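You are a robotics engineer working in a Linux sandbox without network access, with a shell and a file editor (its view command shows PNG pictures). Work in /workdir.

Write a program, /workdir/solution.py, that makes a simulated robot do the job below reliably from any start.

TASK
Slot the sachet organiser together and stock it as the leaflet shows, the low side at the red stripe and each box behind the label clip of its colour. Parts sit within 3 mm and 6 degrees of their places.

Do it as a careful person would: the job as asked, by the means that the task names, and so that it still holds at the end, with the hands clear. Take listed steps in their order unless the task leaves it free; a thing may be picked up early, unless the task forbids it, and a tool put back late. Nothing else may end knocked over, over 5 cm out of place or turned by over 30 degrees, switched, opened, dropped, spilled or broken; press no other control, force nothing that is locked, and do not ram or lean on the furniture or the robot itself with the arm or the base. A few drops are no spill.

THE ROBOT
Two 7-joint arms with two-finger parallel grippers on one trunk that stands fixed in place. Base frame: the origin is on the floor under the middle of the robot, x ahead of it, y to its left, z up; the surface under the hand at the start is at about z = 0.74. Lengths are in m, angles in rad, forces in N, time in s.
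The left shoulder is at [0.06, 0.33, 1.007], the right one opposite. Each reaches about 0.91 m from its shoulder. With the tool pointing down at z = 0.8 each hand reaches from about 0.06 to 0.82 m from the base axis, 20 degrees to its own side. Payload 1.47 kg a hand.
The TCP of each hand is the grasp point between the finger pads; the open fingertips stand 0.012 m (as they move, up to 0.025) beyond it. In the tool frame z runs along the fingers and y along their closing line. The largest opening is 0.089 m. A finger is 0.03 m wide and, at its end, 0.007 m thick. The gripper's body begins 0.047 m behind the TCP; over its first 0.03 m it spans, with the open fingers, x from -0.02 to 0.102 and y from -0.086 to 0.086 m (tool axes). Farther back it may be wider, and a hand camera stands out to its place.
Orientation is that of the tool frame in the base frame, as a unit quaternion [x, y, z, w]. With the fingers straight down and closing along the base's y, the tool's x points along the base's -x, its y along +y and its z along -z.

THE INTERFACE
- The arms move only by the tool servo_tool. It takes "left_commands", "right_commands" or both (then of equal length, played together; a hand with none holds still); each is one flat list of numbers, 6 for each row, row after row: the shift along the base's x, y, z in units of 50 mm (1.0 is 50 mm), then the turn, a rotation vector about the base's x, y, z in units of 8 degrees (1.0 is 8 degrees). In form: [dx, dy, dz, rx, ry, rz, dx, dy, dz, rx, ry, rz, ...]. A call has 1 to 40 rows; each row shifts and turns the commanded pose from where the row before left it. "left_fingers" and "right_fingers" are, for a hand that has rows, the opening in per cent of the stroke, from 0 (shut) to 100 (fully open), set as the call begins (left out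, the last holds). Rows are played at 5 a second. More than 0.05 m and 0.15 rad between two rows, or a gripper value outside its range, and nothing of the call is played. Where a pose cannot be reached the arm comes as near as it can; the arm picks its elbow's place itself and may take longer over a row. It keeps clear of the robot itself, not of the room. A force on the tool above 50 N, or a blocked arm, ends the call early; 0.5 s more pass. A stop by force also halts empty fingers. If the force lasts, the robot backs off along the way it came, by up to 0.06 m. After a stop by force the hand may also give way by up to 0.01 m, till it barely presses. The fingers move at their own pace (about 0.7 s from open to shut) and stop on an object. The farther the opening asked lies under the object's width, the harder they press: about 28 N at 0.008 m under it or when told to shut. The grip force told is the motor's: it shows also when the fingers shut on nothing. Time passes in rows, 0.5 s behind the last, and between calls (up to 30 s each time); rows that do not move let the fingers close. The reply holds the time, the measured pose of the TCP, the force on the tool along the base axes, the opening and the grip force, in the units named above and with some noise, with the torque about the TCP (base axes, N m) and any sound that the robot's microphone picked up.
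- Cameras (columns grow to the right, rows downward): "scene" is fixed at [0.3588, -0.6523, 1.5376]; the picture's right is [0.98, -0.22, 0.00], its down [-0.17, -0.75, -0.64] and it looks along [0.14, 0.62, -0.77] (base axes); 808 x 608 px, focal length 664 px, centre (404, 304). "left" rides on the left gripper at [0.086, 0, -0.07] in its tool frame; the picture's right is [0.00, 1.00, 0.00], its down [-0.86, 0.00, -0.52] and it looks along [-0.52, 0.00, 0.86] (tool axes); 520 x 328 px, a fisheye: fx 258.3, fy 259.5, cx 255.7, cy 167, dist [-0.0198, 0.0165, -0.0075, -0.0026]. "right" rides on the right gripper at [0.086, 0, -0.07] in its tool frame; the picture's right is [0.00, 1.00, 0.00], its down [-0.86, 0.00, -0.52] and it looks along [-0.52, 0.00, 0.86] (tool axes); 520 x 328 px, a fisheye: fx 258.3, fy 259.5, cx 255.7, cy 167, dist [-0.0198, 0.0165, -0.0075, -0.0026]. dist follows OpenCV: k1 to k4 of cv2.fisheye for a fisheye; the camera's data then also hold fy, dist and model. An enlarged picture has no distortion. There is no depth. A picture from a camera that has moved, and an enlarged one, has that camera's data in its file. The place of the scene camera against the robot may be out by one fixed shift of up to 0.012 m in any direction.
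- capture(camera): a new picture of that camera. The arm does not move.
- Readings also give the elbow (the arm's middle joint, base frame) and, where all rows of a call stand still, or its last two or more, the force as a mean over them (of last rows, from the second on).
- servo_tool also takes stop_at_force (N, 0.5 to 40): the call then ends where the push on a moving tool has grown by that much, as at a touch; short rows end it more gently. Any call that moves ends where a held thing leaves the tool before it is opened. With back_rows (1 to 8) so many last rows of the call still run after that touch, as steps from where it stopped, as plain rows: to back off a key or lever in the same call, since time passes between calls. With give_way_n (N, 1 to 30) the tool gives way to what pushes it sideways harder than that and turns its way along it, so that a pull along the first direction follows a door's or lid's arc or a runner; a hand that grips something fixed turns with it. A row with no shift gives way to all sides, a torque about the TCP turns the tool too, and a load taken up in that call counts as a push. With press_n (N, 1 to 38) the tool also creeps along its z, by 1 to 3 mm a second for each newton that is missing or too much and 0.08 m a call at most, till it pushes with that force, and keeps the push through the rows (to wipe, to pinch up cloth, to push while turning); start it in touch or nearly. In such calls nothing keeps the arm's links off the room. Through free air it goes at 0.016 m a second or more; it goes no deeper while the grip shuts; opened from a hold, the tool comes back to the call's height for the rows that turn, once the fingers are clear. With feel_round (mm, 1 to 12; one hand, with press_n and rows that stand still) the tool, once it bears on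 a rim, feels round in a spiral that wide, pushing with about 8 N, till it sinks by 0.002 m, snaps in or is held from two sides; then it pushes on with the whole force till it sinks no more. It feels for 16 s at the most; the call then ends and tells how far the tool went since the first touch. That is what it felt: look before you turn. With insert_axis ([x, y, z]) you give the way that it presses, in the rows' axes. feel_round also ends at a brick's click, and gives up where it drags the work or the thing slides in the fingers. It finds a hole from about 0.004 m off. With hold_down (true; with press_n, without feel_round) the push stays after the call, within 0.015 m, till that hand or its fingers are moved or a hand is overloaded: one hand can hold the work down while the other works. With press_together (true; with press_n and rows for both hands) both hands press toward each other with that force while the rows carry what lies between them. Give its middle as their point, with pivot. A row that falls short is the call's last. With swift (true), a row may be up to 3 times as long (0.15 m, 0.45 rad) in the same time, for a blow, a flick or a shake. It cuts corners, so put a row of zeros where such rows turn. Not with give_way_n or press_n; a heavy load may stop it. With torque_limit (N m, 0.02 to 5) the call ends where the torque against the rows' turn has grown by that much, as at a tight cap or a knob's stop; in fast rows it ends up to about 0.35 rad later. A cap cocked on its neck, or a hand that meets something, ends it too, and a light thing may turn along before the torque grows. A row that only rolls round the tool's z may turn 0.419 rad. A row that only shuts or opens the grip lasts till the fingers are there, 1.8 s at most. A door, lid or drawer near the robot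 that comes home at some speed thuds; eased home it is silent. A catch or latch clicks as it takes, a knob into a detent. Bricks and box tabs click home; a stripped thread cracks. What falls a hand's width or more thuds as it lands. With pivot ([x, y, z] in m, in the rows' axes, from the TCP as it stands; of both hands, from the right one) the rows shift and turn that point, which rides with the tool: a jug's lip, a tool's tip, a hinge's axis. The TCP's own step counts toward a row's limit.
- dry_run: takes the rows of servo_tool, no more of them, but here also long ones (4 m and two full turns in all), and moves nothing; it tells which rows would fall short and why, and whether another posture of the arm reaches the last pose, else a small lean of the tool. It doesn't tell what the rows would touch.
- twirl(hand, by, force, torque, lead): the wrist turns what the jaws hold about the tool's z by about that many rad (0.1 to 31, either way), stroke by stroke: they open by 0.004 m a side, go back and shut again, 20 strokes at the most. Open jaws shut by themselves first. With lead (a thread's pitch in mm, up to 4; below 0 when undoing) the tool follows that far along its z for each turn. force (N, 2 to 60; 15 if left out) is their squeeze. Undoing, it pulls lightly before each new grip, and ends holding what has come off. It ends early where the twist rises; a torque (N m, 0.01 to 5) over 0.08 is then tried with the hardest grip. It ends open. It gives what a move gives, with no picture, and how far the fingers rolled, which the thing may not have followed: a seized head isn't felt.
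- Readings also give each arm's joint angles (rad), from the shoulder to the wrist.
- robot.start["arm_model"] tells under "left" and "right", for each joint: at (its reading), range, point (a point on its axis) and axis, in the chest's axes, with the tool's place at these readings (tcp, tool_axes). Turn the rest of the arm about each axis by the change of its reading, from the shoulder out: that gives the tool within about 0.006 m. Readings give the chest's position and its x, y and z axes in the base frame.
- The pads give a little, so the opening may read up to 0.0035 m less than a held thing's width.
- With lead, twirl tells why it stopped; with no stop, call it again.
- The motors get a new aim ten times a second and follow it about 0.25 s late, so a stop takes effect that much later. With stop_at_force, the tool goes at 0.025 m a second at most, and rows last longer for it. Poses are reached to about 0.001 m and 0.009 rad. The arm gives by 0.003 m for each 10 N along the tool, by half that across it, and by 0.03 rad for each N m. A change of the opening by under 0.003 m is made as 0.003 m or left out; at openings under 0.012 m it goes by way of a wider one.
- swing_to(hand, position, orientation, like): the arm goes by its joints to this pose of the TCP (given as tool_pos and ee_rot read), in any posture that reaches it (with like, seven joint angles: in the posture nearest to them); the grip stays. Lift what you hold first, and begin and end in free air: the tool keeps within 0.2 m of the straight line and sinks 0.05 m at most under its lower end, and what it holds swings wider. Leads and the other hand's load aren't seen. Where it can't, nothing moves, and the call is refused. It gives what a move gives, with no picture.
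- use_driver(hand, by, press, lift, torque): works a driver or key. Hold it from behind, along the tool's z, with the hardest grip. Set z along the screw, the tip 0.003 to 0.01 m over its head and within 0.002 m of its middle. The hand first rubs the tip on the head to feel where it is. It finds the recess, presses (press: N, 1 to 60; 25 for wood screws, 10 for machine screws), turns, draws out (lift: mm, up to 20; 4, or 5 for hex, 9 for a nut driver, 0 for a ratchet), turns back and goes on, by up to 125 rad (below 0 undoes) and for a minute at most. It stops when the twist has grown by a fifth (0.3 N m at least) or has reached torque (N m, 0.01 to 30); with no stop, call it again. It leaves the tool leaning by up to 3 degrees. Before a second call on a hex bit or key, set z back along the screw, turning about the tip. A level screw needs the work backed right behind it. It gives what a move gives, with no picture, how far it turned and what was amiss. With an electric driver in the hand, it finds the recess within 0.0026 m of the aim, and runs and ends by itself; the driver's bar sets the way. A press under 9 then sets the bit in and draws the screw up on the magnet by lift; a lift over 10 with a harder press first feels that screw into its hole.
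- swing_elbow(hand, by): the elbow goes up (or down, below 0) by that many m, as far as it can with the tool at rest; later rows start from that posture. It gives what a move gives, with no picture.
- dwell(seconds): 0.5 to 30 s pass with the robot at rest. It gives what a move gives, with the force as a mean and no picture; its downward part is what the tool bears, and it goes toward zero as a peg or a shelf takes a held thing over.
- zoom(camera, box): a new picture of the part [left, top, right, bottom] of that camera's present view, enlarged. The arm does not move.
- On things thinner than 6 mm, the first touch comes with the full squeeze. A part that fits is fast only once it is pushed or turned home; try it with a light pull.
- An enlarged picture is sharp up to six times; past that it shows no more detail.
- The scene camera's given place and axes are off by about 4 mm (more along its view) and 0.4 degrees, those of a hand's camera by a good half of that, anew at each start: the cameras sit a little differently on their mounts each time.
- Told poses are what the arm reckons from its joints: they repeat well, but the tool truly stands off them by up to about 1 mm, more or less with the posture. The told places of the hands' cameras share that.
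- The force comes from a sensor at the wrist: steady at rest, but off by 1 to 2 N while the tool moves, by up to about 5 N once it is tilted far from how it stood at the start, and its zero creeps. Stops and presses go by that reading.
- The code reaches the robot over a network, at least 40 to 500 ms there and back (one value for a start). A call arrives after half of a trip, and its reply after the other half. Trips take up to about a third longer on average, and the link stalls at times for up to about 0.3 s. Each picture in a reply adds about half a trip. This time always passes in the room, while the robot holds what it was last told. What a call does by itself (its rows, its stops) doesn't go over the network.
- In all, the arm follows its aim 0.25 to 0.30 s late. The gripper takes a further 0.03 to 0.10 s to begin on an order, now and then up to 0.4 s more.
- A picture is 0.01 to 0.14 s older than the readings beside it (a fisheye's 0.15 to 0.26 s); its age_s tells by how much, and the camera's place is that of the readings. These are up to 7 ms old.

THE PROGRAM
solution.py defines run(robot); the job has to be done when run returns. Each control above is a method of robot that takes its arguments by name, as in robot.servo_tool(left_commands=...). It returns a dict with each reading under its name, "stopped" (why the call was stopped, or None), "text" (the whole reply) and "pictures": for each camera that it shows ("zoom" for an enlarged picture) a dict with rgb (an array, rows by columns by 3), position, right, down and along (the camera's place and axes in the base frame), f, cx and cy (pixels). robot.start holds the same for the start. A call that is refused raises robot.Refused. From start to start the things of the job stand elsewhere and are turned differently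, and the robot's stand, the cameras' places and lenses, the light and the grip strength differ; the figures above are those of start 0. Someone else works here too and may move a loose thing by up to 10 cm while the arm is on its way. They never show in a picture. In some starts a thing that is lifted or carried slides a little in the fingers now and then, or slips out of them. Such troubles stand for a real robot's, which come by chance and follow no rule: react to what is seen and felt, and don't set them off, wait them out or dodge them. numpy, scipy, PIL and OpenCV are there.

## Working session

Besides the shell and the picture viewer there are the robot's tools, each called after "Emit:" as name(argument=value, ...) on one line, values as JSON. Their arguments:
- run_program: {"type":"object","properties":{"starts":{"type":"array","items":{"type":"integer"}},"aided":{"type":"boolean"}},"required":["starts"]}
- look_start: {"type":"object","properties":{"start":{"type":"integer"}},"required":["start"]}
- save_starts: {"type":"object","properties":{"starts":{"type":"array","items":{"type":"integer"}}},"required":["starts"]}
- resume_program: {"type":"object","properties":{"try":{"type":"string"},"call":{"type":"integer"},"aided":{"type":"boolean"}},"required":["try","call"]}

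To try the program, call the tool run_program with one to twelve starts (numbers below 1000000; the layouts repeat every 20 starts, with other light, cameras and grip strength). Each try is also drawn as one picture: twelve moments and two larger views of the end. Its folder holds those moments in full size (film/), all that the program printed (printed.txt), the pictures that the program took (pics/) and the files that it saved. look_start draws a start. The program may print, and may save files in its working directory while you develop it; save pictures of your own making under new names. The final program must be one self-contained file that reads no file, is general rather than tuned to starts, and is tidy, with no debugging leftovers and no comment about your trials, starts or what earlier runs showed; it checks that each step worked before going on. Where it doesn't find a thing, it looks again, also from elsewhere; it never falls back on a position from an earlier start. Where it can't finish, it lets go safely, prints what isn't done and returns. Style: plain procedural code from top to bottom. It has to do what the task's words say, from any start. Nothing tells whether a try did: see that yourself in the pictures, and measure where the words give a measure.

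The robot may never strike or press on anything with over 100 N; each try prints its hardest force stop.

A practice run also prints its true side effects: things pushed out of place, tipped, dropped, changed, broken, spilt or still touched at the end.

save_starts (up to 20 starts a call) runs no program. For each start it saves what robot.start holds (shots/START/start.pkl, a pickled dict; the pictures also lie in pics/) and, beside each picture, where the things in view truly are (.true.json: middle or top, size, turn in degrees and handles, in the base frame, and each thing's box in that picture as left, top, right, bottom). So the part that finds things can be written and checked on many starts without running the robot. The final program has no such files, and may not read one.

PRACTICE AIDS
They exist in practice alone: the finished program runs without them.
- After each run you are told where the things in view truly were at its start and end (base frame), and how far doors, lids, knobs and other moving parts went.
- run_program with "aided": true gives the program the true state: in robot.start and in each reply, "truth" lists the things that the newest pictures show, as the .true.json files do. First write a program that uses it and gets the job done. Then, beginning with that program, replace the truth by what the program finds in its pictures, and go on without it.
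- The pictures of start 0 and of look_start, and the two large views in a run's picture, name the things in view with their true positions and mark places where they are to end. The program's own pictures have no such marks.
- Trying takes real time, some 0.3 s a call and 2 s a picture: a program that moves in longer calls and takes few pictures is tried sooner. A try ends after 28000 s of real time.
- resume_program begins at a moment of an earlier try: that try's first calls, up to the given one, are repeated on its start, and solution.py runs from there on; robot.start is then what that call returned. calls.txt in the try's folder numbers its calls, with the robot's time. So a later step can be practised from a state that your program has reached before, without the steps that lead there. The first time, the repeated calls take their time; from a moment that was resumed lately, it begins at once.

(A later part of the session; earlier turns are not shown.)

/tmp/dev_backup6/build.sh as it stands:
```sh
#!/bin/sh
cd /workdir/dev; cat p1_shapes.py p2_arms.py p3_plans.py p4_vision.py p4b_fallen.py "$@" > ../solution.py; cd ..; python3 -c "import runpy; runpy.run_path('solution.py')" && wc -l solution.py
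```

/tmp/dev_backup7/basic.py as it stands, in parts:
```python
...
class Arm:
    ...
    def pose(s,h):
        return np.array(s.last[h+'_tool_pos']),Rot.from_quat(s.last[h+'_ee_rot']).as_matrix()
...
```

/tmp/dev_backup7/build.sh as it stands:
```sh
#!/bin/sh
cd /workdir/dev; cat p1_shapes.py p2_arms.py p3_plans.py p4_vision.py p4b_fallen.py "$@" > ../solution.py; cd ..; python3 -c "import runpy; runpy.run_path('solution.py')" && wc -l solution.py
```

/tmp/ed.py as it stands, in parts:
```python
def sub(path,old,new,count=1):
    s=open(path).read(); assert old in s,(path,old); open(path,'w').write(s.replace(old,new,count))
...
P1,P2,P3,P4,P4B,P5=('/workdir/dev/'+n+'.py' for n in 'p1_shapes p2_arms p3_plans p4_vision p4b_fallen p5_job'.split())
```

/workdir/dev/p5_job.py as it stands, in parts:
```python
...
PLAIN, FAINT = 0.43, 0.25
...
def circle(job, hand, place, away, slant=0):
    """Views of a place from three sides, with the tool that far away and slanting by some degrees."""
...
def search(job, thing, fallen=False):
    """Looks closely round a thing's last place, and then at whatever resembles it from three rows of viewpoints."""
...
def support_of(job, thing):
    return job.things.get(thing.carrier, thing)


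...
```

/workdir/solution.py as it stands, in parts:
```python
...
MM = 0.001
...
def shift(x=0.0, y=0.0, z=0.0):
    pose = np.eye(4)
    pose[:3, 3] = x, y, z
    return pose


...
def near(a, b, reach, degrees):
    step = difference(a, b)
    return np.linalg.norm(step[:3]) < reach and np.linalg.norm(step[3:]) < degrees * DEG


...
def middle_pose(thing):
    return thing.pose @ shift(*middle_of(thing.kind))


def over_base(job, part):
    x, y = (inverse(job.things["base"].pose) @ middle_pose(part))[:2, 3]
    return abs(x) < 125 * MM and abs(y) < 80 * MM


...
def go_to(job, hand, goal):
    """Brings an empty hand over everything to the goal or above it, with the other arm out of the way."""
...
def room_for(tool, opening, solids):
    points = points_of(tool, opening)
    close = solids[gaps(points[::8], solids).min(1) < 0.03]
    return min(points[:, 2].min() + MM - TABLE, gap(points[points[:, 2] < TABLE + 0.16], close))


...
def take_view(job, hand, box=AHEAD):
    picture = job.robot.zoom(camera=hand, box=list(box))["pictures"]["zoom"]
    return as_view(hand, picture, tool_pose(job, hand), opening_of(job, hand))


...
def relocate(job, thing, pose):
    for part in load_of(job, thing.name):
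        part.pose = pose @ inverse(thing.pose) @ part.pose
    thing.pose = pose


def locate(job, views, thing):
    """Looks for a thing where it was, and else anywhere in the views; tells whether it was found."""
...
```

```bash
cd /workdir; md5sum solution.py /tmp/clean_v2.py; ls dev; wc -l dev/*.py; cat dev/p5_job.py
```

```text
916f8b48de34bbfb2e69f2d8a9ca0f30  solution.py
916f8b48de34bbfb2e69f2d8a9ca0f30  /tmp/clean_v2.py
basic.py
build.sh
cfg.py
data.py
dbg.py
meas.py
p1_shapes.py
p2_arms.py
p3_plans.py
p4_vision.py
p4b_fallen.py
p5_job.py
replay.py
sets.py
sum.py
sum2.py
t_box.py
t_cal.py
t_cal2.py
t_cal3.py
t_col.py
t_drop.py
t_fall.py
t_fall0.py
t_find.py
t_hand.py
t_hand2.py
t_insp.py
t_lie.py
t_nb.py
t_plan.py
t_rec.py
t_show.py
t_syn.py
t_true.py
tile.py
truth.py
vis.py
x1.py
x2.py
x3.py
x4.py
x5.py
x6.py
x7.py
x8.py
    23 dev/basic.py
     1 dev/cfg.py
     4 dev/data.py
   115 dev/dbg.py
    32 dev/meas.py
   360 dev/p1_shapes.py
   188 dev/p2_arms.py
   330 dev/p3_plans.py
   366 dev/p4_vision.py
   130 dev/p4b_fallen.py
   423 dev/p5_job.py
    60 dev/replay.py
    16 dev/sets.py
    19 dev/sum.py
    17 dev/sum2.py
    28 dev/t_box.py
    17 dev/t_cal.py
    21 dev/t_cal2.py
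    18 dev/t_cal3.py
    11 dev/t_col.py
    70 dev/t_drop.py
    30 dev/t_fall.py
    14 dev/t_fall0.py
    27 dev/t_find.py
    20 dev/t_hand.py
    22 dev/t_hand2.py
    12 dev/t_insp.py
    22 dev/t_lie.py
    19 dev/t_nb.py
    33 dev/t_plan.py
    27 dev/t_rec.py
    19 dev/t_show.py
    37 dev/t_syn.py
    30 dev/t_true.py
    12 dev/tile.py
    18 dev/truth.py
    18 dev/vis.py
    60 dev/x1.py
    26 dev/x2.py
    10 dev/x3.py
    17 dev/x4.py
    11 dev/x5.py
    25 dev/x6.py
    26 dev/x7.py
    25 dev/x8.py
  2809 total


# ---------------------------------------------------------------- looking

# How surely a search has to find a thing to end at once, and to be believed at all.
PLAIN, FAINT = 0.43, 0.25


def require(condition, trouble):
    if not condition:
        raise RuntimeError(trouble)


def survey(job, x=0.44):
    """Views of the whole table from high up."""
    views = []
    for hand in HANDS:
        for y, lean in ((0.44, 42), (0.44, 24), (0.13, 24), (0.13, 42)):
            go_to(job, hand, shift(x, SIDES[hand] * y, 1.12) @ pointing_down(0, lean * DEG))
            views.append(take_view(job, hand, WIDE))
    return views


def nearer_hand(pose):
    return "left" if pose[1, 3] > 0 else "right"


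def circle(job, hand, place, away, slant=0):
    """Views of a place from three sides, with the tool that far away and slanting by some degrees."""
    way, views = place[:3, 3] - SHOULDERS[hand], []
    for yaw in np.arctan2(way[1], way[0]) + np.array([-110, 0, 110]) * DEG:
        tool = shift(*place[:3, 3]) @ pointing_down(yaw, -slant * DEG) @ shift(0.35 * away - 0.055, 0, -away)
        go_to(job, hand, eased(hand, tool, place))
        if opening_of(job, hand) < 0.9 * STROKE:
            set_fingers(job, hand, STROKE)
        views.append(take_view(job, hand))
    return views


def watch_round(job, views, part):
    """Notes where the loose parts round a part have gone, if the views plainly show that they were moved."""
    for other in load_of(job, None):
        if other.kind not in BOARDS and other is not part and distance(other.pose, part.pose) < 0.24:
            merit, pose = standing_pose(job, views, other)
            if merit > SURE + 0.2 and 0.02 < distance(pose, other.pose) < 0.13:
                other.pose = pose


def look_closely(job, thing, fallen, slant):
    """Looks round a thing's place, where it may stand or else have fallen; tells how surely it was found."""
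    hand = nearer_hand(thing.pose)
    views = circle(job, hand, thing.pose, 0.28, slant)
    if not fallen and locate(job, views, thing):
        return 1
    if thing.kind in BOARDS:
        return 0
    for name in BOARDS:
        if distance(job.things[name].pose, thing.pose) < 0.22:
            locate(job, views, job.things[name])
    merit, thing.pose = fallen_pose(job, views, thing, 0.06)
    if merit > FAINT - 0.05:
        views += circle(job, hand, middle_pose(thing), 0.18, -10 if over_base(job, thing) else 25)
        merit, thing.pose = fallen_pose(job, views, thing, 0.02)
        watch_round(job, views, thing)
    return merit


def search(job, thing, fallen=False):
    """Looks closely round a thing's last place, and then at whatever resembles it from three rows of viewpoints."""
    thing.carrier, last, finds = None, thing.pose, [(0, thing.pose)]
    for row, slant in ((None, 10), (None, -12), (0.44, 10), (0.52, 10), (0.36, 0)):
        relocate(job, thing, last)
        if row:
            views = survey(job, row)
            anyhow = thing.kind in PLATES or (fallen and row != 0.52)
            merit, pose = fallen_pose(job, views, thing, 0.15) if anyhow else standing_pose(job, views, thing)
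            relocate(job, thing, pose)
        if thing.pose[0, 3] < 1:
            merit = look_closely(job, thing, fallen, slant)
            again = any(distance(pose, thing.pose) < 4 * MM for _, pose in finds)
            finds.append((merit, thing.pose))
            if merit > (SURE if again else PLAIN):
                break
    merit, pose = surest(finds)
    require(merit > FAINT, f"the {thing.name} isn't to be found")
    relocate(job, thing, pose)
    if thing.kind not in BOARDS:
        take_stock(job, thing)


def take_stock(job, part):
    """Counts a part as seated if it is near enough to a seat of its own; the limit widens a little with each try.

    Nothing centres a box in its cell, so it has to be nearer still as long as it is easy to put right.
    """
    part.carrier, limit = None, (2.5 + part.tries / 2) * MM
    if part.kind in BOXES and part.tries < 2 and costs_at(job, part, part.pose).min() < 12:
        limit = 2.3 * MM
    for name in open_seats(job, STEPS[0] if part.kind == "wall" else [part.name]):
        part.pose = next((goal for goal in goals_for(job, name) if near(part.pose, goal, limit, 5)), part.pose)
    if over_base(job, part):
        part.carrier = "base"


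def get_bearings(job):
    """Finds the base, learns from it how the cameras sit, and then finds all the other things."""
    base, views = job.things["base"], survey(job)
    for hand in HANDS:
        job.casts[hand] = colour_cast([view for view in views if view.hand == hand])
    if not locate(job, views, base):
        search(job, base)
    for hand in HANDS[::-1]:
        for _ in range(3):
            close = circle(job, hand, base.pose, 0.185)
            locate(job, close[1:2], base)
            if calibrate(job, hand, close, base) > SURE:
                break
            job.mounts[hand] = np.eye(4)
            search(job, base)
    loose = [thing for thing in all_but(job, [base]) if not thing.carrier]
    for thing in [thing for thing in loose if not locate(job, views, thing)]:
        search(job, thing)


def measure(job, views, part):
    """Whether the views show a part about where it was put, and its pose there."""
    if part.kind in BOXES:
        support, pose = fit_seams(job, views, part, all_but(job, [part]))
        return support > SURE, pose
    change, support = fit(job, views, [part], all_but(job, [part]), level(6, 6) + (0, 0, 10 * MM, 0, 0, 0))
    return support > SURE + (0.2 if part.kind == "clip" else 0.1), change @ part.pose


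def inspect(job):
    """Checks from three sides that the newly seated parts sit right; any that doesn't counts as loose again."""
    base = job.things["base"]
    views = circle(job, nearer_hand(base.pose), base.pose @ shift(z=0.07), 0.2)
    if not locate(job, views, base):
        search(job, base)
    for part in load_of(job, "base"):
        if not part.checked:
            shown, pose = measure(job, views, part)
            if shown:
                part.pose = pose
                take_stock(job, part)
            else:
                search(job, part, fallen=True)
            part.checked = True


# ---------------------------------------------------------------- picking and putting

MOST_SLIDE = 15 * MM


def support_of(job, thing):
    return job.things.get(thing.carrier, thing)


def holds(job, plan):
    return plan.grip.width * 0.7 < opening_of(job, plan.hand) < plan.grip.width * 1.1 + 1.5 * MM


def held_pose(job, plan):
    return tool_pose(job, plan.hand) @ inverse(plan.grip.pose)


def close_on(job, plan, path, opening):
    """Goes along the path with open fingers and shuts them; tells whether they hold the part."""
    if follow(job, plan.hand, path, force=5):
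        set_fingers(job, plan.hand, 0)
        if holds(job, plan):
            plan.part.carrier = job.hand = plan.hand
            return True
        set_fingers(job, plan.hand, opening)
    return False


def pick(job, plan):
    """Takes a last look at the part and grips it; tells whether the hand now holds it."""
    part, hand, grip, expected = plan.part, plan.hand, plan.grip, plan.part.pose
    go_to(job, hand, expected @ grip.pose @ shift(z=-0.09))
    views = [take_view(job, hand)]
    if not locate(job, views, support_of(job, part)):
        search(job, support_of(job, part))
        if not near(expected, part.pose, 3 * MM, 5):
            return False
        go_to(job, hand, part.pose @ grip.pose @ shift(z=-0.09))
    watch_round(job, views, part)
    tool, solids = part.pose @ grip.pose, obstacles(job, part, part.pose)
    opening = max(np.linspace(grip.opening, grip.width + 2 * LEAST_PLAY, 5),
                  key=lambda opening: min(room_for(tool, opening, solids), (opening - grip.width) / 4, 2 * MM))
    if not near(expected, part.pose, 8 * MM, 12) or room_for(tool, opening, solids) < -2 * MM:
        return False
    ready = tool @ shift(z=-RUN_UP)
    move(job, hand, eased(hand, at_height(ready, job.aims[hand][2, 3])), opening)
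    if close_on(job, plan, [ready, tool], opening):
        return True
    part.misses.append(tool)
    move(job, hand, ready)
    for thing in [part, *neighbours(job, part, 0.04)]:
        search(job, thing, fallen=thing is part or not stands(thing))
    return False


def hand_over(job, plan):
    """Holds the part out for the other hand; tells whether that has taken it."""
    part, giver, taker, grip = plan.part, plan.hand, plan.then.hand, plan.then.grip
    carry(job, giver, part, plan.grip.pose, plan.goal @ plan.grip.pose)
    if not (holds(job, plan) and move(job, giver, plan.goal @ plan.grip.pose)):
        return False
    part.pose, ready = plan.goal, plan.goal @ grip.pose @ shift(z=-0.08)
    swing(job, taker, eased(taker, shift(0, 0.15 * SIDES[taker], 0.04) @ ready))
    follow(job, taker, [shift(z=0.04) @ ready, ready], grip.opening)
    fingers = SimpleNamespace(pose=job.aims[giver], model=gripper_model(round(opening_of(job, giver) / MM)))
    spread = np.array([8 * MM, 4 * MM, 10 * MM, DEG, 3 * DEG, DEG])
    change, support = fit(job, [take_view(job, taker)], [part], [fingers], spread)
    tool = (change if support > SURE else shift()) @ plan.goal @ grip.pose
    taken = holds(job, plan) and close_on(job, plan.then, [tool @ shift(z=-RUN_UP), tool], grip.opening)
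    if taken:
        set_fingers(job, giver, plan.grip.opening)
    leaver = giver if taken else taker
    back = job.aims[leaver] @ shift(z=-0.08)
    follow(job, leaver, [back, eased(leaver, shift(0, 0.15 * SIDES[leaver], 0.04) @ back)])
    park(job, leaver)
    return taken


def sight(job, plan, board):
    plan.part.pose = held_pose(job, plan)
    return locate(job, [take_view(job, plan.hand)], board)


def line_up(job, plan, board, seat):
    """Carries the held part to just over a seat, as seen from high up and then from close by."""
    part, hand, grip = plan.part, plan.hand, plan.grip.pose
    for attempt in range(4):
        expected = board.pose
        carry(job, hand, part, grip, expected @ seat @ grip)
        if not holds(job, plan):
            return False
        if not sight(job, plan, board):
            move(job, hand, eased(hand, shift(z=0.15) @ job.aims[hand]))
            sight(job, plan, board)
        elif near(expected, board.pose, 10 * MM, 5):
            hover = eased(hand, shift(z=ENTRY[part.kind] + 0.02) @ board.pose @ seat @ grip)
            above = eased(hand, at_height(hover, job.aims[hand][2, 3]))
            if follow(job, hand, [above, hover], force=8) and (sight(job, plan, board) or attempt):
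                return holds(job, plan)
    return False


def height_over(job, plan, goal):
    return held_pose(job, plan)[2, 3] - goal[2, 3]


def lower(job, plan, goal, entry):
    """Lowers the held part from the height of entry on until it bears on something."""
    hand, tool = plan.hand, goal @ plan.grip.pose
    path = [eased(hand, shift(z=entry + 0.015) @ tool), shift(z=entry + 5 * MM) @ tool, shift(z=2 * MM) @ tool]
    follow(job, hand, path, force=7)
    if holds(job, plan):
        press(job, hand, height_over(job, plan, goal), press_n=6)


def insert(job, plan, goal):
    """Lowers the held part into its seat, feeling round if it stops too high; tells whether it is in.

    A part that has slid down in the fingers stops high too, but is then held from two sides.
    """
    kind = plan.part.kind
    shallow, slide = ENTRY[kind] < 0.02, MOST_SLIDE / (2 if kind == "clip" else 1)
    lower(job, plan, goal, ENTRY[kind])
    if height_over(job, plan, goal) < (2.5 * MM if shallow else slide):
        return True
    if not holds(job, plan):
        return False
    press(job, plan.hand, press_n=8, feel_round=5)
    held_in = "two sides" in str(job.reply["stopped"])
    press(job, plan.hand, height_over(job, plan, goal), press_n=6)
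    return height_over(job, plan, goal) < (2.5 * MM if shallow and not held_in else slide)


def stock(job, plan, goal):
    """Lowers a held box into its cell; the height of a stop tells whether it has met the front or the back."""
    entry, backward = ENTRY[plan.part.kind], job.things["base"].pose[:3, 1]
    for _ in range(4):
        lower(job, plan, goal, entry)
        height = height_over(job, plan, goal)
        if height < MOST_SLIDE or not holds(job, plan):
            break
        goal = shift(*backward * (2.5 * MM if height < entry - 9 * MM else -2.5 * MM)) @ goal
    return height < MOST_SLIDE


def let_go(job, plan, carrier, pose):
    set_fingers(job, plan.hand, max(opening_of(job, plan.hand) + 5 * MM, 16 * MM))
    plan.part.carrier, plan.part.pose, plan.part.checked = carrier, pose, False
    rise(job, plan.hand)


def put(job, plan, board, seat):
    """Sets the held part into a seat on a board; tells whether it went in."""
    enter = stock if plan.part.kind in BOXES else insert
    for attempt in range(2):
        there = not attempt and near(held_pose(job, plan), board.pose @ seat, 8 * MM, 10)
        if (there or line_up(job, plan, board, seat)) and enter(job, plan, board.pose @ seat) and holds(job, plan):
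            let_go(job, plan, board.name, board.pose @ seat)
            return True
        if not holds(job, plan):
            return False
    plan.part.misses.append(board.pose @ seat @ plan.grip.pose)
    return False


def set_down(job, plan, pose):
    """Stands the held part on the table, unless something is in the way."""
    carry(job, plan.hand, plan.part, plan.grip.pose, pose @ plan.grip.pose)
    plan.part.pose = pose
    watch_round(job, [take_view(job, plan.hand)], plan.part)
    if holds(job, plan) and gap(apply(pose, plan.part.model.points), obstacles(job, plan.part, pose)) > 0:
        move(job, plan.hand, shift(z=0.03) @ pose @ plan.grip.pose, force=7)
        lower(job, plan, pose, 0)
    if holds(job, plan) and height_over(job, plan, pose) < MOST_SLIDE:
        let_go(job, plan, None, pose)
        plan.part.tries = 0


def recover(job, plan):
    """Deals with a part that didn't get where the plan was to leave it: sets it down, or finds where it fell."""
    part = plan.part
    for wall in [] if seated(job, "tall rail") else load_of(job, "base"):
        wall.checked = False  # Until a rail locks them, the walls can come to lean in their slots.
    poses = [place @ rest for place in free_places(job, part) for rest in rests(part.kind)
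             if rest[2, 2] > held_pose(job, plan)[2, 2] - 0.7]
    while poses and part.carrier and holds(job, plan):
        best = min(poses, key=lambda pose: table_costs(job, part, pose)[plan.choice] - 9 * pose[2, 2])
        poses = [pose for pose in poses if distance(pose, best) > 0.1]
        set_down(job, plan, best)
    if part.carrier:
        if holds(job, plan):
            move(job, plan.hand, shift(z=TABLE - job.aims[plan.hand][2, 3]) @ job.aims[plan.hand], force=5)
        part.pose = held_pose(job, plan)
        part.carrier, part.pose = None, shift(*middle_pose(part)[:2, 3], TABLE)
        set_fingers(job, plan.hand, min(plan.grip.opening + 0.01, STROKE))
        for other in load_of(job, "base"):
            other.checked &= other.kind not in ("clip", "header") or distance(other.pose, part.pose) > 0.2
        search(job, part, fallen=True)
    if not strays_of(job):
        inspect(job)


def bring(job, plan):
    """Tries to carry a part to where the plan wants it, and ends with empty hands."""
    board = None if plan.way == "by table" else plan.board
    seat = board and inverse(board.pose) @ (plan.then if plan.way == "by hand" else plan).goal
    if not pick(job, plan):
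        return
    try:
        if plan.way == "by hand" and hand_over(job, plan):
            plan = plan.then
        if plan.way == "by table":
            set_down(job, plan, plan.goal)
        elif plan.way == "directly":
            put(job, plan, board, seat)
    finally:
        if plan.part.carrier in HANDS:
            recover(job, plan)


def shove(job, plan):
    """Pushes a part along with shut fingers, and looks where it has got to."""
    above, start, *_, end = plan.path
    go_to(job, plan.hand, above)
    move(job, plan.hand, above, 0)
    if follow(job, plan.hand, [start, end], force=5):
        plan.part.pose = plan.goal
    else:
        plan.part.misses.append(start)
    move(job, plan.hand, shift(*unit((start - end)[:3, 3]) * 4 * MM) @ job.aims[plan.hand])
    search(job, plan.part, fallen=True)


def carry_out(job, plan):
    """Follows a plan, and then looks again at any fallen part that may have leant on the one that was moved."""
    leaning = [part for part in neighbours(job, plan.part, 4 * MM) if not stands(part)]
    plan.part.tries += 1
    (shove if plan.way == "by push" else bring)(job, plan)
    for part in leaning:
        search(job, part, fallen=True)


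# ---------------------------------------------------------------- the job

MOST_MOVES = 70


def assemble(job):
    """Works on the first step of the leaflet that isn't complete, and inspects it once it is."""
    for _ in range(MOST_MOVES):
        step = next((step for step in STEPS if open_seats(job, step)), None)
        if step is None:
            return
        plan = next((plan for plan in next_plans(job, step) if plan.cost < np.inf), None)
        require(plan, "no hand can bring the next part to its place")
        carry_out(job, plan)
        if not open_seats(job, step):
            inspect(job)
    require(not open_seats(job, SEATS), "too many moves have failed")


def run(robot):
    job = SimpleNamespace(robot=robot, reply=robot.start, things=all_things(), hand="left",
                          aims={}, casts={}, mounts={hand: np.eye(4) for hand in HANDS})
    job.aims = {hand: tool_pose(job, hand) for hand in HANDS}
    try:
        get_bearings(job)
        assemble(job)
        print("The organiser is slotted together and stocked.")
    except (RuntimeError, robot.Refused) as trouble:
        print(f"Stopped, because {trouble}. Not done:", ", ".join(open_seats(job, SEATS)))
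    for hand in HANDS:
        park(job, hand)
```

```bash
cd /workdir; cp -r dev /tmp/dev_backup8; cat /tmp/ed.py; grep -n "def relocate" -A14 dev/*.py | head -40; grep -n "def middle_pose" -A6 dev/p*.py; grep -n "def over_base" -A8 dev/p*.py; grep -n "def locate" -A32 dev/p4_vision.py
```

```text
def sub(path,old,new,count=1):
    s=open(path).read(); assert old in s,(path,old); open(path,'w').write(s.replace(old,new,count))
def between(path,a,b,new):
    s=open(path).read(); i=s.index(a); j=s.index(b,i) if b else len(s); open(path,'w').write(s[:i]+new+s[j:])
P1,P2,P3,P4,P4B,P5=('/workdir/dev/'+n+'.py' for n in 'p1_shapes p2_arms p3_plans p4_vision p4b_fallen p5_job'.split())
dev/p4_vision.py:354:def relocate(job, thing, pose):
dev/p4_vision.py-355-    for part in load_of(job, thing.name):
dev/p4_vision.py-356-        part.pose = pose @ inverse(thing.pose) @ part.pose
dev/p4_vision.py-357-    thing.pose = pose
dev/p4_vision.py-358-
dev/p4_vision.py-359-
dev/p4_vision.py-360-def locate(job, views, thing):
dev/p4_vision.py-361-    """Looks for a thing where it was, and else anywhere in the views; tells whether it was found."""
dev/p4_vision.py-362-    merit, pose = standing_pose(job, views, thing)
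dev/p4_vision.py-363-    found = merit > (SURE - 0.1 if near(thing.pose, pose, 5 * MM, 5) else SURE)
dev/p4_vision.py-364-    if found:
dev/p4_vision.py-365-        relocate(job, thing, pose)
dev/p4_vision.py-366-    return found
dev/p1_shapes.py:346:def middle_pose(thing):
dev/p1_shapes.py-347-    return thing.pose @ shift(*middle_of(thing.kind))
dev/p1_shapes.py-348-
dev/p1_shapes.py-349-
dev/p1_shapes.py-350-def over_base(job, part):
dev/p1_shapes.py-351-    x, y = (inverse(job.things["base"].pose) @ middle_pose(part))[:2, 3]
dev/p1_shapes.py-352-    return abs(x) < 125 * MM and abs(y) < 80 * MM
dev/p1_shapes.py:350:def over_base(job, part):
dev/p1_shapes.py-351-    x, y = (inverse(job.things["base"].pose) @ middle_pose(part))[:2, 3]
dev/p1_shapes.py-352-    return abs(x) < 125 * MM and abs(y) < 80 * MM
dev/p1_shapes.py-353-
dev/p1_shapes.py-354-
dev/p1_shapes.py-355-def rests(kind):
dev/p1_shapes.py-356-    """The poses in which a kind of part can rest on a level top, with its middle over the origin."""
dev/p1_shapes.py-357-    tips = [turn(), turn(x=np.pi / 2), turn(x=-np.pi / 2)]
dev/p1_shapes.py-358-    tips += [] if kind in PLATES else [turn(y=np.pi / 2), turn(y=-np.pi / 2), turn(x=np.pi)]
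360:def locate(job, views, thing):
361-    """Looks for a thing where it was, and else anywhere in the views; tells whether it was found."""
362-    merit, pose = standing_pose(job, views, thing)
363-    found = merit > (SURE - 0.1 if near(thing.pose, pose, 5 * MM, 5) else SURE)
364-    if found:
365-        relocate(job, thing, pose)
366-    return found
```

```bash
cd /workdir; python3 - <<'EOF'
exec(open('/tmp/ed.py').read())
sub(P5,'''    part, hand, grip, expected = plan.part, plan.hand, plan.grip, plan.part.pose
    go_to(job, hand, expected @ grip.pose @ shift(z=-0.09))
    views = [take_view(job, hand)]
    if not locate(job, views, support_of(job, part)):
        search(job, support_of(job, part))
''','''    part, hand, grip, expected = plan.part, plan.hand, plan.grip, plan.part.pose
    go_to(job, hand, expected @ grip.pose @ shift(z=-0.09))
    views, support = [take_view(job, hand)], support_of(job, part)
    before = support.pose
    if not (locate(job, views, support) and near(expected, part.pose, 8 * MM, 12)):
        relocate(job, support, before)
        search(job, support)
''')
sub(P5,'''    if not near(expected, part.pose, 8 * MM, 12) or room_for(tool, opening, solids) < -2 * MM:''','''    if room_for(tool, opening, solids) < -2 * MM:''')
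sub(P5,'''    if merit > FAINT - 0.05:
        views += circle(job, hand, middle_pose(thing), 0.18, -10 if over_base(job, thing) else 25)
''','''    if merit > FAINT - 0.05:
        middle = middle_pose(thing)
        behind = max(middle[0, 3] - job.things["base"].pose[0, 3] - 0.1, 0)  # The leaflet stands behind the base.
        views += circle(job, hand, middle, 0.18 + behind / 2, -10 if over_base(job, thing) or behind else 25)
''')
EOF
sh dev/build.sh p5_job.py; python3 /tmp/lint.py; diff /tmp/clean_v2.py solution.py; cp solution.py /tmp/clean_v3.py; python3 -c "import ast;ast.parse(open('solution.py').read())"
```

```text
1801 solution.py
long []
unused top {'run'}
unused local footprints {'count'}
unused local best_places {'score'}
1436c1436,1438
<         views += circle(job, hand, middle_pose(thing), 0.18, -10 if over_base(job, thing) else 25)
---
>         middle = middle_pose(thing)
>         behind = max(middle[0, 3] - job.things["base"].pose[0, 3] - 0.1, 0)  # The leaflet stands behind the base.
>         views += circle(job, hand, middle, 0.18 + behind / 2, -10 if over_base(job, thing) or behind else 25)
1557,1559c1559,1563
<     views = [take_view(job, hand)]
<     if not locate(job, views, support_of(job, part)):
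<         search(job, support_of(job, part))
---
>     views, support = [take_view(job, hand)], support_of(job, part)
>     before = support.pose
>     if not (locate(job, views, support) and near(expected, part.pose, 8 * MM, 12)):
>         relocate(job, support, before)
>         search(job, support)
1567c1571
<     if not near(expected, part.pose, 8 * MM, 12) or room_for(tool, opening, solids) < -2 * MM:
---
>     if room_for(tool, opening, solids) < -2 * MM:
```

Emit:
run_program(starts=[311,358])

```text
start 311: the program ran to its end; ended at 1079 s after 454 calls; force stops 0; side effects: none; picture: runs/042_start311/film.png
truly, at the start (base frame, m): organiser base middle [0.623, 0.007, 0.747], turned 4.0 degrees; sloping wall middle [0.643, -0.19, 0.797], turned -66.0 degrees; sloping wall middle [0.659, -0.227, 0.797], turned -66.0 degrees; sloping wall middle [0.675, -0.263, 0.797], turned -66.0 degrees; sloping wall middle [0.691, -0.3, 0.797], turned -66.0 degrees; low rail middle [0.583, 0.378, 0.769], turned -111.0 degrees; medium rail middle [0.62, 0.364, 0.778], turned -111.0 degrees; tall rail middle [0.658, 0.35, 0.787], turned -111.0 degrees; green label clip middle [0.498, 0.13, 0.751], turned 111.0 degrees; green tea box middle [0.447, 0.314, 0.777], turned -84.0 degrees; red label clip middle [0.463, -0.185, 0.751], turned -8.0 degrees; spiced tea box middle [0.398, -0.263, 0.777], turned 19.0 degrees; pink label clip middle [0.458, 0.221, 0.751], turned -46.0 degrees; sweetener box middle [0.462, 0.407, 0.777], turned -112.0 degrees; brown label clip middle [0.383, 0.04, 0.751], turned -105.0 degrees; sugar box middle [0.574, -0.432, 0.796], turned -104.0 degrees
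truly, at the end (base frame, m): organiser base middle [0.623, 0.007, 0.747], turned 4.0 degrees; sloping wall middle [0.517, -0.001, 0.795], turned 4.0 degrees; sloping wall middle [0.588, 0.004, 0.795], turned 4.0 degrees; sloping wall middle [0.659, 0.009, 0.795], turned 4.0 degrees; sloping wall middle [0.73, 0.015, 0.795], turned 4.0 degrees; low rail middle [0.628, -0.05, 0.779], turned 4.0 degrees; medium rail middle [0.624, 0.006, 0.788], turned 4.0 degrees; tall rail middle [0.619, 0.063, 0.797], turned 4.0 degrees; green label clip middle [0.558, -0.056, 0.797], turned 4.0 degrees; green tea box middle [0.557, -0.029, 0.791], turned 5.0 degrees; red label clip middle [0.628, -0.051, 0.797], turned 4.0 degrees; spiced tea box middle [0.626, -0.021, 0.791], turned 4.0 degrees; pink label clip middle [0.7, -0.045, 0.797], turned -175.0 degrees; sweetener box middle [0.697, -0.016, 0.791], turned 5.0 degrees; brown label clip middle [0.554, 0.001, 0.815], turned -176.0 degrees; sugar box middle [0.551, 0.029, 0.81], turned -175.0 degrees
The organiser is slotted together and stocked.

start 358: the program ran to its end; ended at 1053 s after 411 calls; force stops 0; side effects: none; picture: runs/042_start358/film.png
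truly, at the start (base frame, m): organiser base middle [0.473, -0.018, 0.747], turned -180.0 degrees; sloping wall middle [0.556, -0.193, 0.797], turned -85.0 degrees; sloping wall middle [0.56, -0.233, 0.797], turned -85.0 degrees; sloping wall middle [0.563, -0.272, 0.797], turned -85.0 degrees; sloping wall middle [0.567, -0.312, 0.797], turned -85.0 degrees; low rail middle [0.44, 0.248, 0.769], turned -99.0 degrees; medium rail middle [0.48, 0.241, 0.778], turned -99.0 degrees; tall rail middle [0.519, 0.235, 0.787], turned -99.0 degrees; green label clip middle [0.43, -0.14, 0.751], turned -79.0 degrees; green tea box middle [0.272, 0.194, 0.777], turned -88.0 degrees; red label clip middle [0.447, -0.224, 0.751], turned -107.0 degrees; spiced tea box middle [0.383, -0.289, 0.777], turned -76.0 degrees; pink label clip middle [0.275, 0.112, 0.751], turned -176.0 degrees; sweetener box middle [0.361, 0.237, 0.777], turned 87.0 degrees; brown label clip middle [0.319, -0.15, 0.751], turned -115.0 degrees; sugar box middle [0.316, -0.496, 0.796], turned -10.0 degrees
truly, at the end (base frame, m): organiser base middle [0.473, -0.018, 0.747], turned -180.0 degrees; sloping wall middle [0.367, -0.019, 0.795], turned -180.0 degrees; sloping wall middle [0.58, -0.018, 0.795], turned -180.0 degrees; sloping wall middle [0.509, -0.018, 0.795], turned -180.0 degrees; sloping wall middle [0.438, -0.019, 0.795], turned -180.0 degrees; low rail middle [0.473, 0.038, 0.779], turned -180.0 degrees; medium rail middle [0.473, -0.019, 0.788], turned -180.0 degrees; tall rail middle [0.474, -0.076, 0.797], turned -180.0 degrees; green label clip middle [0.544, 0.038, 0.797], turned 1.0 degrees; green tea box middle [0.544, 0.012, 0.791], turned 0.0 degrees; red label clip middle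 [0.473, 0.038, 0.797], turned -180.0 degrees; spiced tea box middle [0.474, 0.011, 0.791], turned 1.0 degrees; pink label clip middle [0.402, 0.038, 0.797], turned -180.0 degrees; sweetener box middle [0.402, 0.009, 0.791], turned 1.0 degrees; brown label clip middle [0.543, -0.018, 0.815], turned 1.0 degrees; sugar box middle [0.545, -0.048, 0.81], turned 180.0 degrees
The organiser is slotted together and stocked.
```

```bash
cd /workdir; python3 /tmp/chk.py <<'EOF'
truly, at the end (base frame, m): organiser base middle [0.623, 0.007, 0.747], turned 4.0 degrees; sloping wall middle [0.517, -0.001, 0.795], turned 4.0 degrees; sloping wall middle [0.588, 0.004, 0.795], turned 4.0 degrees; sloping wall middle [0.659, 0.009, 0.795], turned 4.0 degrees; sloping wall middle [0.73, 0.015, 0.795], turned 4.0 degrees; low rail middle [0.628, -0.05, 0.779], turned 4.0 degrees; medium rail middle [0.624, 0.006, 0.788], turned 4.0 degrees; tall rail middle [0.619, 0.063, 0.797], turned 4.0 degrees; green label clip middle [0.558, -0.056, 0.797], turned 4.0 degrees; green tea box middle [0.557, -0.029, 0.791], turned 5.0 degrees; red label clip middle [0.628, -0.051, 0.797], turned 4.0 degrees; spiced tea box middle [0.626, -0.021, 0.791], turned 4.0 degrees; pink label clip middle [0.7, -0.045, 0.797], turned -175.0 degrees; sweetener box middle [0.697, -0.016, 0.791], turned 5.0 degrees; brown label clip middle [0.554, 0.001, 0.815], turned -176.0 degrees; sugar box middle [0.551, 0.029, 0.81], turned -175.0 degrees
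truly, at the end (base frame, m): organiser base middle [0.473, -0.018, 0.747], turned -180.0 degrees; sloping wall middle [0.367, -0.019, 0.795], turned -180.0 degrees; sloping wall middle [0.58, -0.018, 0.795], turned -180.0 degrees; sloping wall middle [0.509, -0.018, 0.795], turned -180.0 degrees; sloping wall middle [0.438, -0.019, 0.795], turned -180.0 degrees; low rail middle [0.473, 0.038, 0.779], turned -180.0 degrees; medium rail middle [0.473, -0.019, 0.788], turned -180.0 degrees; tall rail middle [0.474, -0.076, 0.797], turned -180.0 degrees; green label clip middle [0.544, 0.038, 0.797], turned 1.0 degrees; green tea box middle [0.544, 0.012, 0.791], turned 0.0 degrees; red label clip middle [0.473, 0.038, 0.797], turned -180.0 degrees; spiced tea box middle [0.474, 0.011, 0.791], turned 1.0 degrees; pink label clip middle [0.402, 0.038, 0.797], turned -180.0 degrees; sweetener box middle [0.402, 0.009, 0.791], turned 1.0 degrees; brown label clip middle [0.543, -0.018, 0.815], turned 1.0 degrees; sugar box middle [0.545, -0.048, 0.81], turned 180.0 degrees
EOF
cat /tmp/chk.py; python3 /tmp/last.py runs/042_start311 runs/042_start358 || cat /tmp/last.py; grep -c . runs/042_start311/calls.txt; head -5 runs/042_start311/calls.txt
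```

```text
slot 1 0.4(0.2,0.3)/0 slot 2 0.4(0.4,-0.2)/0 slot 3 1.0(0.5,-0.8)/0 slot 4 0.9(0.8,-0.4)/0 low rail 0.6(0.5,-0.2)/0 medium rail 1.4(0.9,-1.1)/0 tall rail 0.9(0.4,-0.9)/0 green clip 1.4(1.3,-0.7)/0 green box 3.2(2.4,-2.2)/1 red clip 1.3(0.4,-1.2)/0 red box 0.9(0.8,0.4)/0 pink clip 1.9(1.7,-0.9)/1 pink box 1.0(1.0,-0.2)/1 brown clip 1.8(1.7,-0.6)/0 brown box 1.3(0.9,-0.9)/1
slot 4 0.8(-0.5,0.6)/0 slot 1 0.6(-0.5,0.4)/0 slot 2 0.5(-0.5,0.1)/0 slot 3 1.0(-0.5,0.9)/0 low rail 1.0(-0.2,1.0)/0 medium rail 1.0(0.0,1.0)/0 tall rail 1.3(-0.8,1.0)/0 green clip 1.3(-0.2,1.2)/1 green box 1.3(-0.1,-1.3)/0 red clip 1.0(-0.2,1.0)/0 red box 1.2(-1.1,-0.5)/1 pink clip 0.8(-0.2,0.8)/0 pink box 1.3(-0.1,1.3)/1 brown clip 1.0(1.0,0.2)/1 brown box 2.0(-0.9,1.8)/0
import re,sys,numpy as np
exec(open('/workdir/dev/p1_shapes.py').read())
names={'green label clip':'green clip','red label clip':'red clip','pink label clip':'pink clip','brown label clip':'brown clip','green tea box':'green box','spiced tea box':'red box','sweetener box':'pink box','sugar box':'brown box'}
for line in sys.stdin:
    T=[(n.strip(),np.array(eval(p)),float(a)) for n,p,a in re.findall(r'([a-z ]+) middle (\[[^\]]*\]), turned (-?[\d.]+)',line)]
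    if not T: continue
    _,bp,ba=T[0]; best=None
    rails=[a for n,p,a in T]
    # refine the base's heading within its rounding
    for da in np.linspace(-.5,.5,11):
        B=shift(bp[0],bp[1],0.74)@turn(z=(ba+da)*DEG); out=[]
        for n,p,a in T[1:]:
            n=names.get(n,n); l=apply(inverse(B),p)
            if 'wall' in n: k=min((s for s in SEATS if 'slot' in s),key=lambda s:abs(SEATS[s][0,3]-l[0])); da_=wrap((a-ba)*DEG)/DEG; n=k
            else: da_=wrap(2*(a-ba)*DEG)/DEG/2
            out.append((n,(l[:2]-SEATS[n][:2,3])/MM,p[2],da_))
        c=sum((o[1]**2).sum() for o in out if 'box' not in o[0])
        if best is None or c<best[0]: best=(c,out)
    Z={'slot':.795,'low rail':.779,'medium rail':.788,'tall rail':.797,'brown clip':.815,'clip':.797,'brown box':.81,'box':.791}
    print(' '.join('%s %.1f(%.1f,%.1f)/%.0f%s'%(n,np.linalg.norm(d),*d,a,'' if abs(z-(Z.get(n) or next(v for k,v in Z.items() if k in n.split())))<.0005 else ' Z=%.3f'%z) for n,d,z,a in best[1]))
import sys,glob,cv2,numpy as np
rows=[]
for r in sys.argv[1:]:
    F=sorted(glob.glob(f'/workdir/runs/{r}/pics/*_zoom.png'))[-3:]
    ims=[cv2.imread(f) for f in F]; rows.append(np.hstack([cv2.resize(i,(600,int(i.shape[0]*600/i.shape[1])),interpolation=cv2.INTER_AREA) for i in ims]))
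cv2.imwrite('/workdir/pics/t.png',np.vstack(rows))
454
1 3.6 s swing_to
2 7.0 s swing_to
3 7.1 s zoom
4 8.4 s swing_to
5 8.6 s zoomTraceback (most recent call last):
  File "/tmp/last.py", line 5, in <module>
    ims=[cv2.imread(f) for f in F]; rows.append(np.hstack([cv2.resize(i,(600,int(i.shape[0]*600/i.shape[1])),interpolation=cv2.INTER_AREA) for i in ims]))
                                                ~~~~~~~~~^^^^^^^^^^^^^^^^^^^^^^^^^^^^^^^^^^^^^^^^^^^^^^^^^^^^^^^^^^^^^^^^^^^^^^^^^^^^^^^^^^^^^^^^^^^^^^^^
    return _nx.concatenate(arrs, 1, dtype=dtype, casting=casting)
           ~~~~~~~~~~~~~~~^^^^^^^^^^^^^^^^^^^^^^^^^^^^^^^^^^^^^^^
ValueError: need at least one array to concatenate
```

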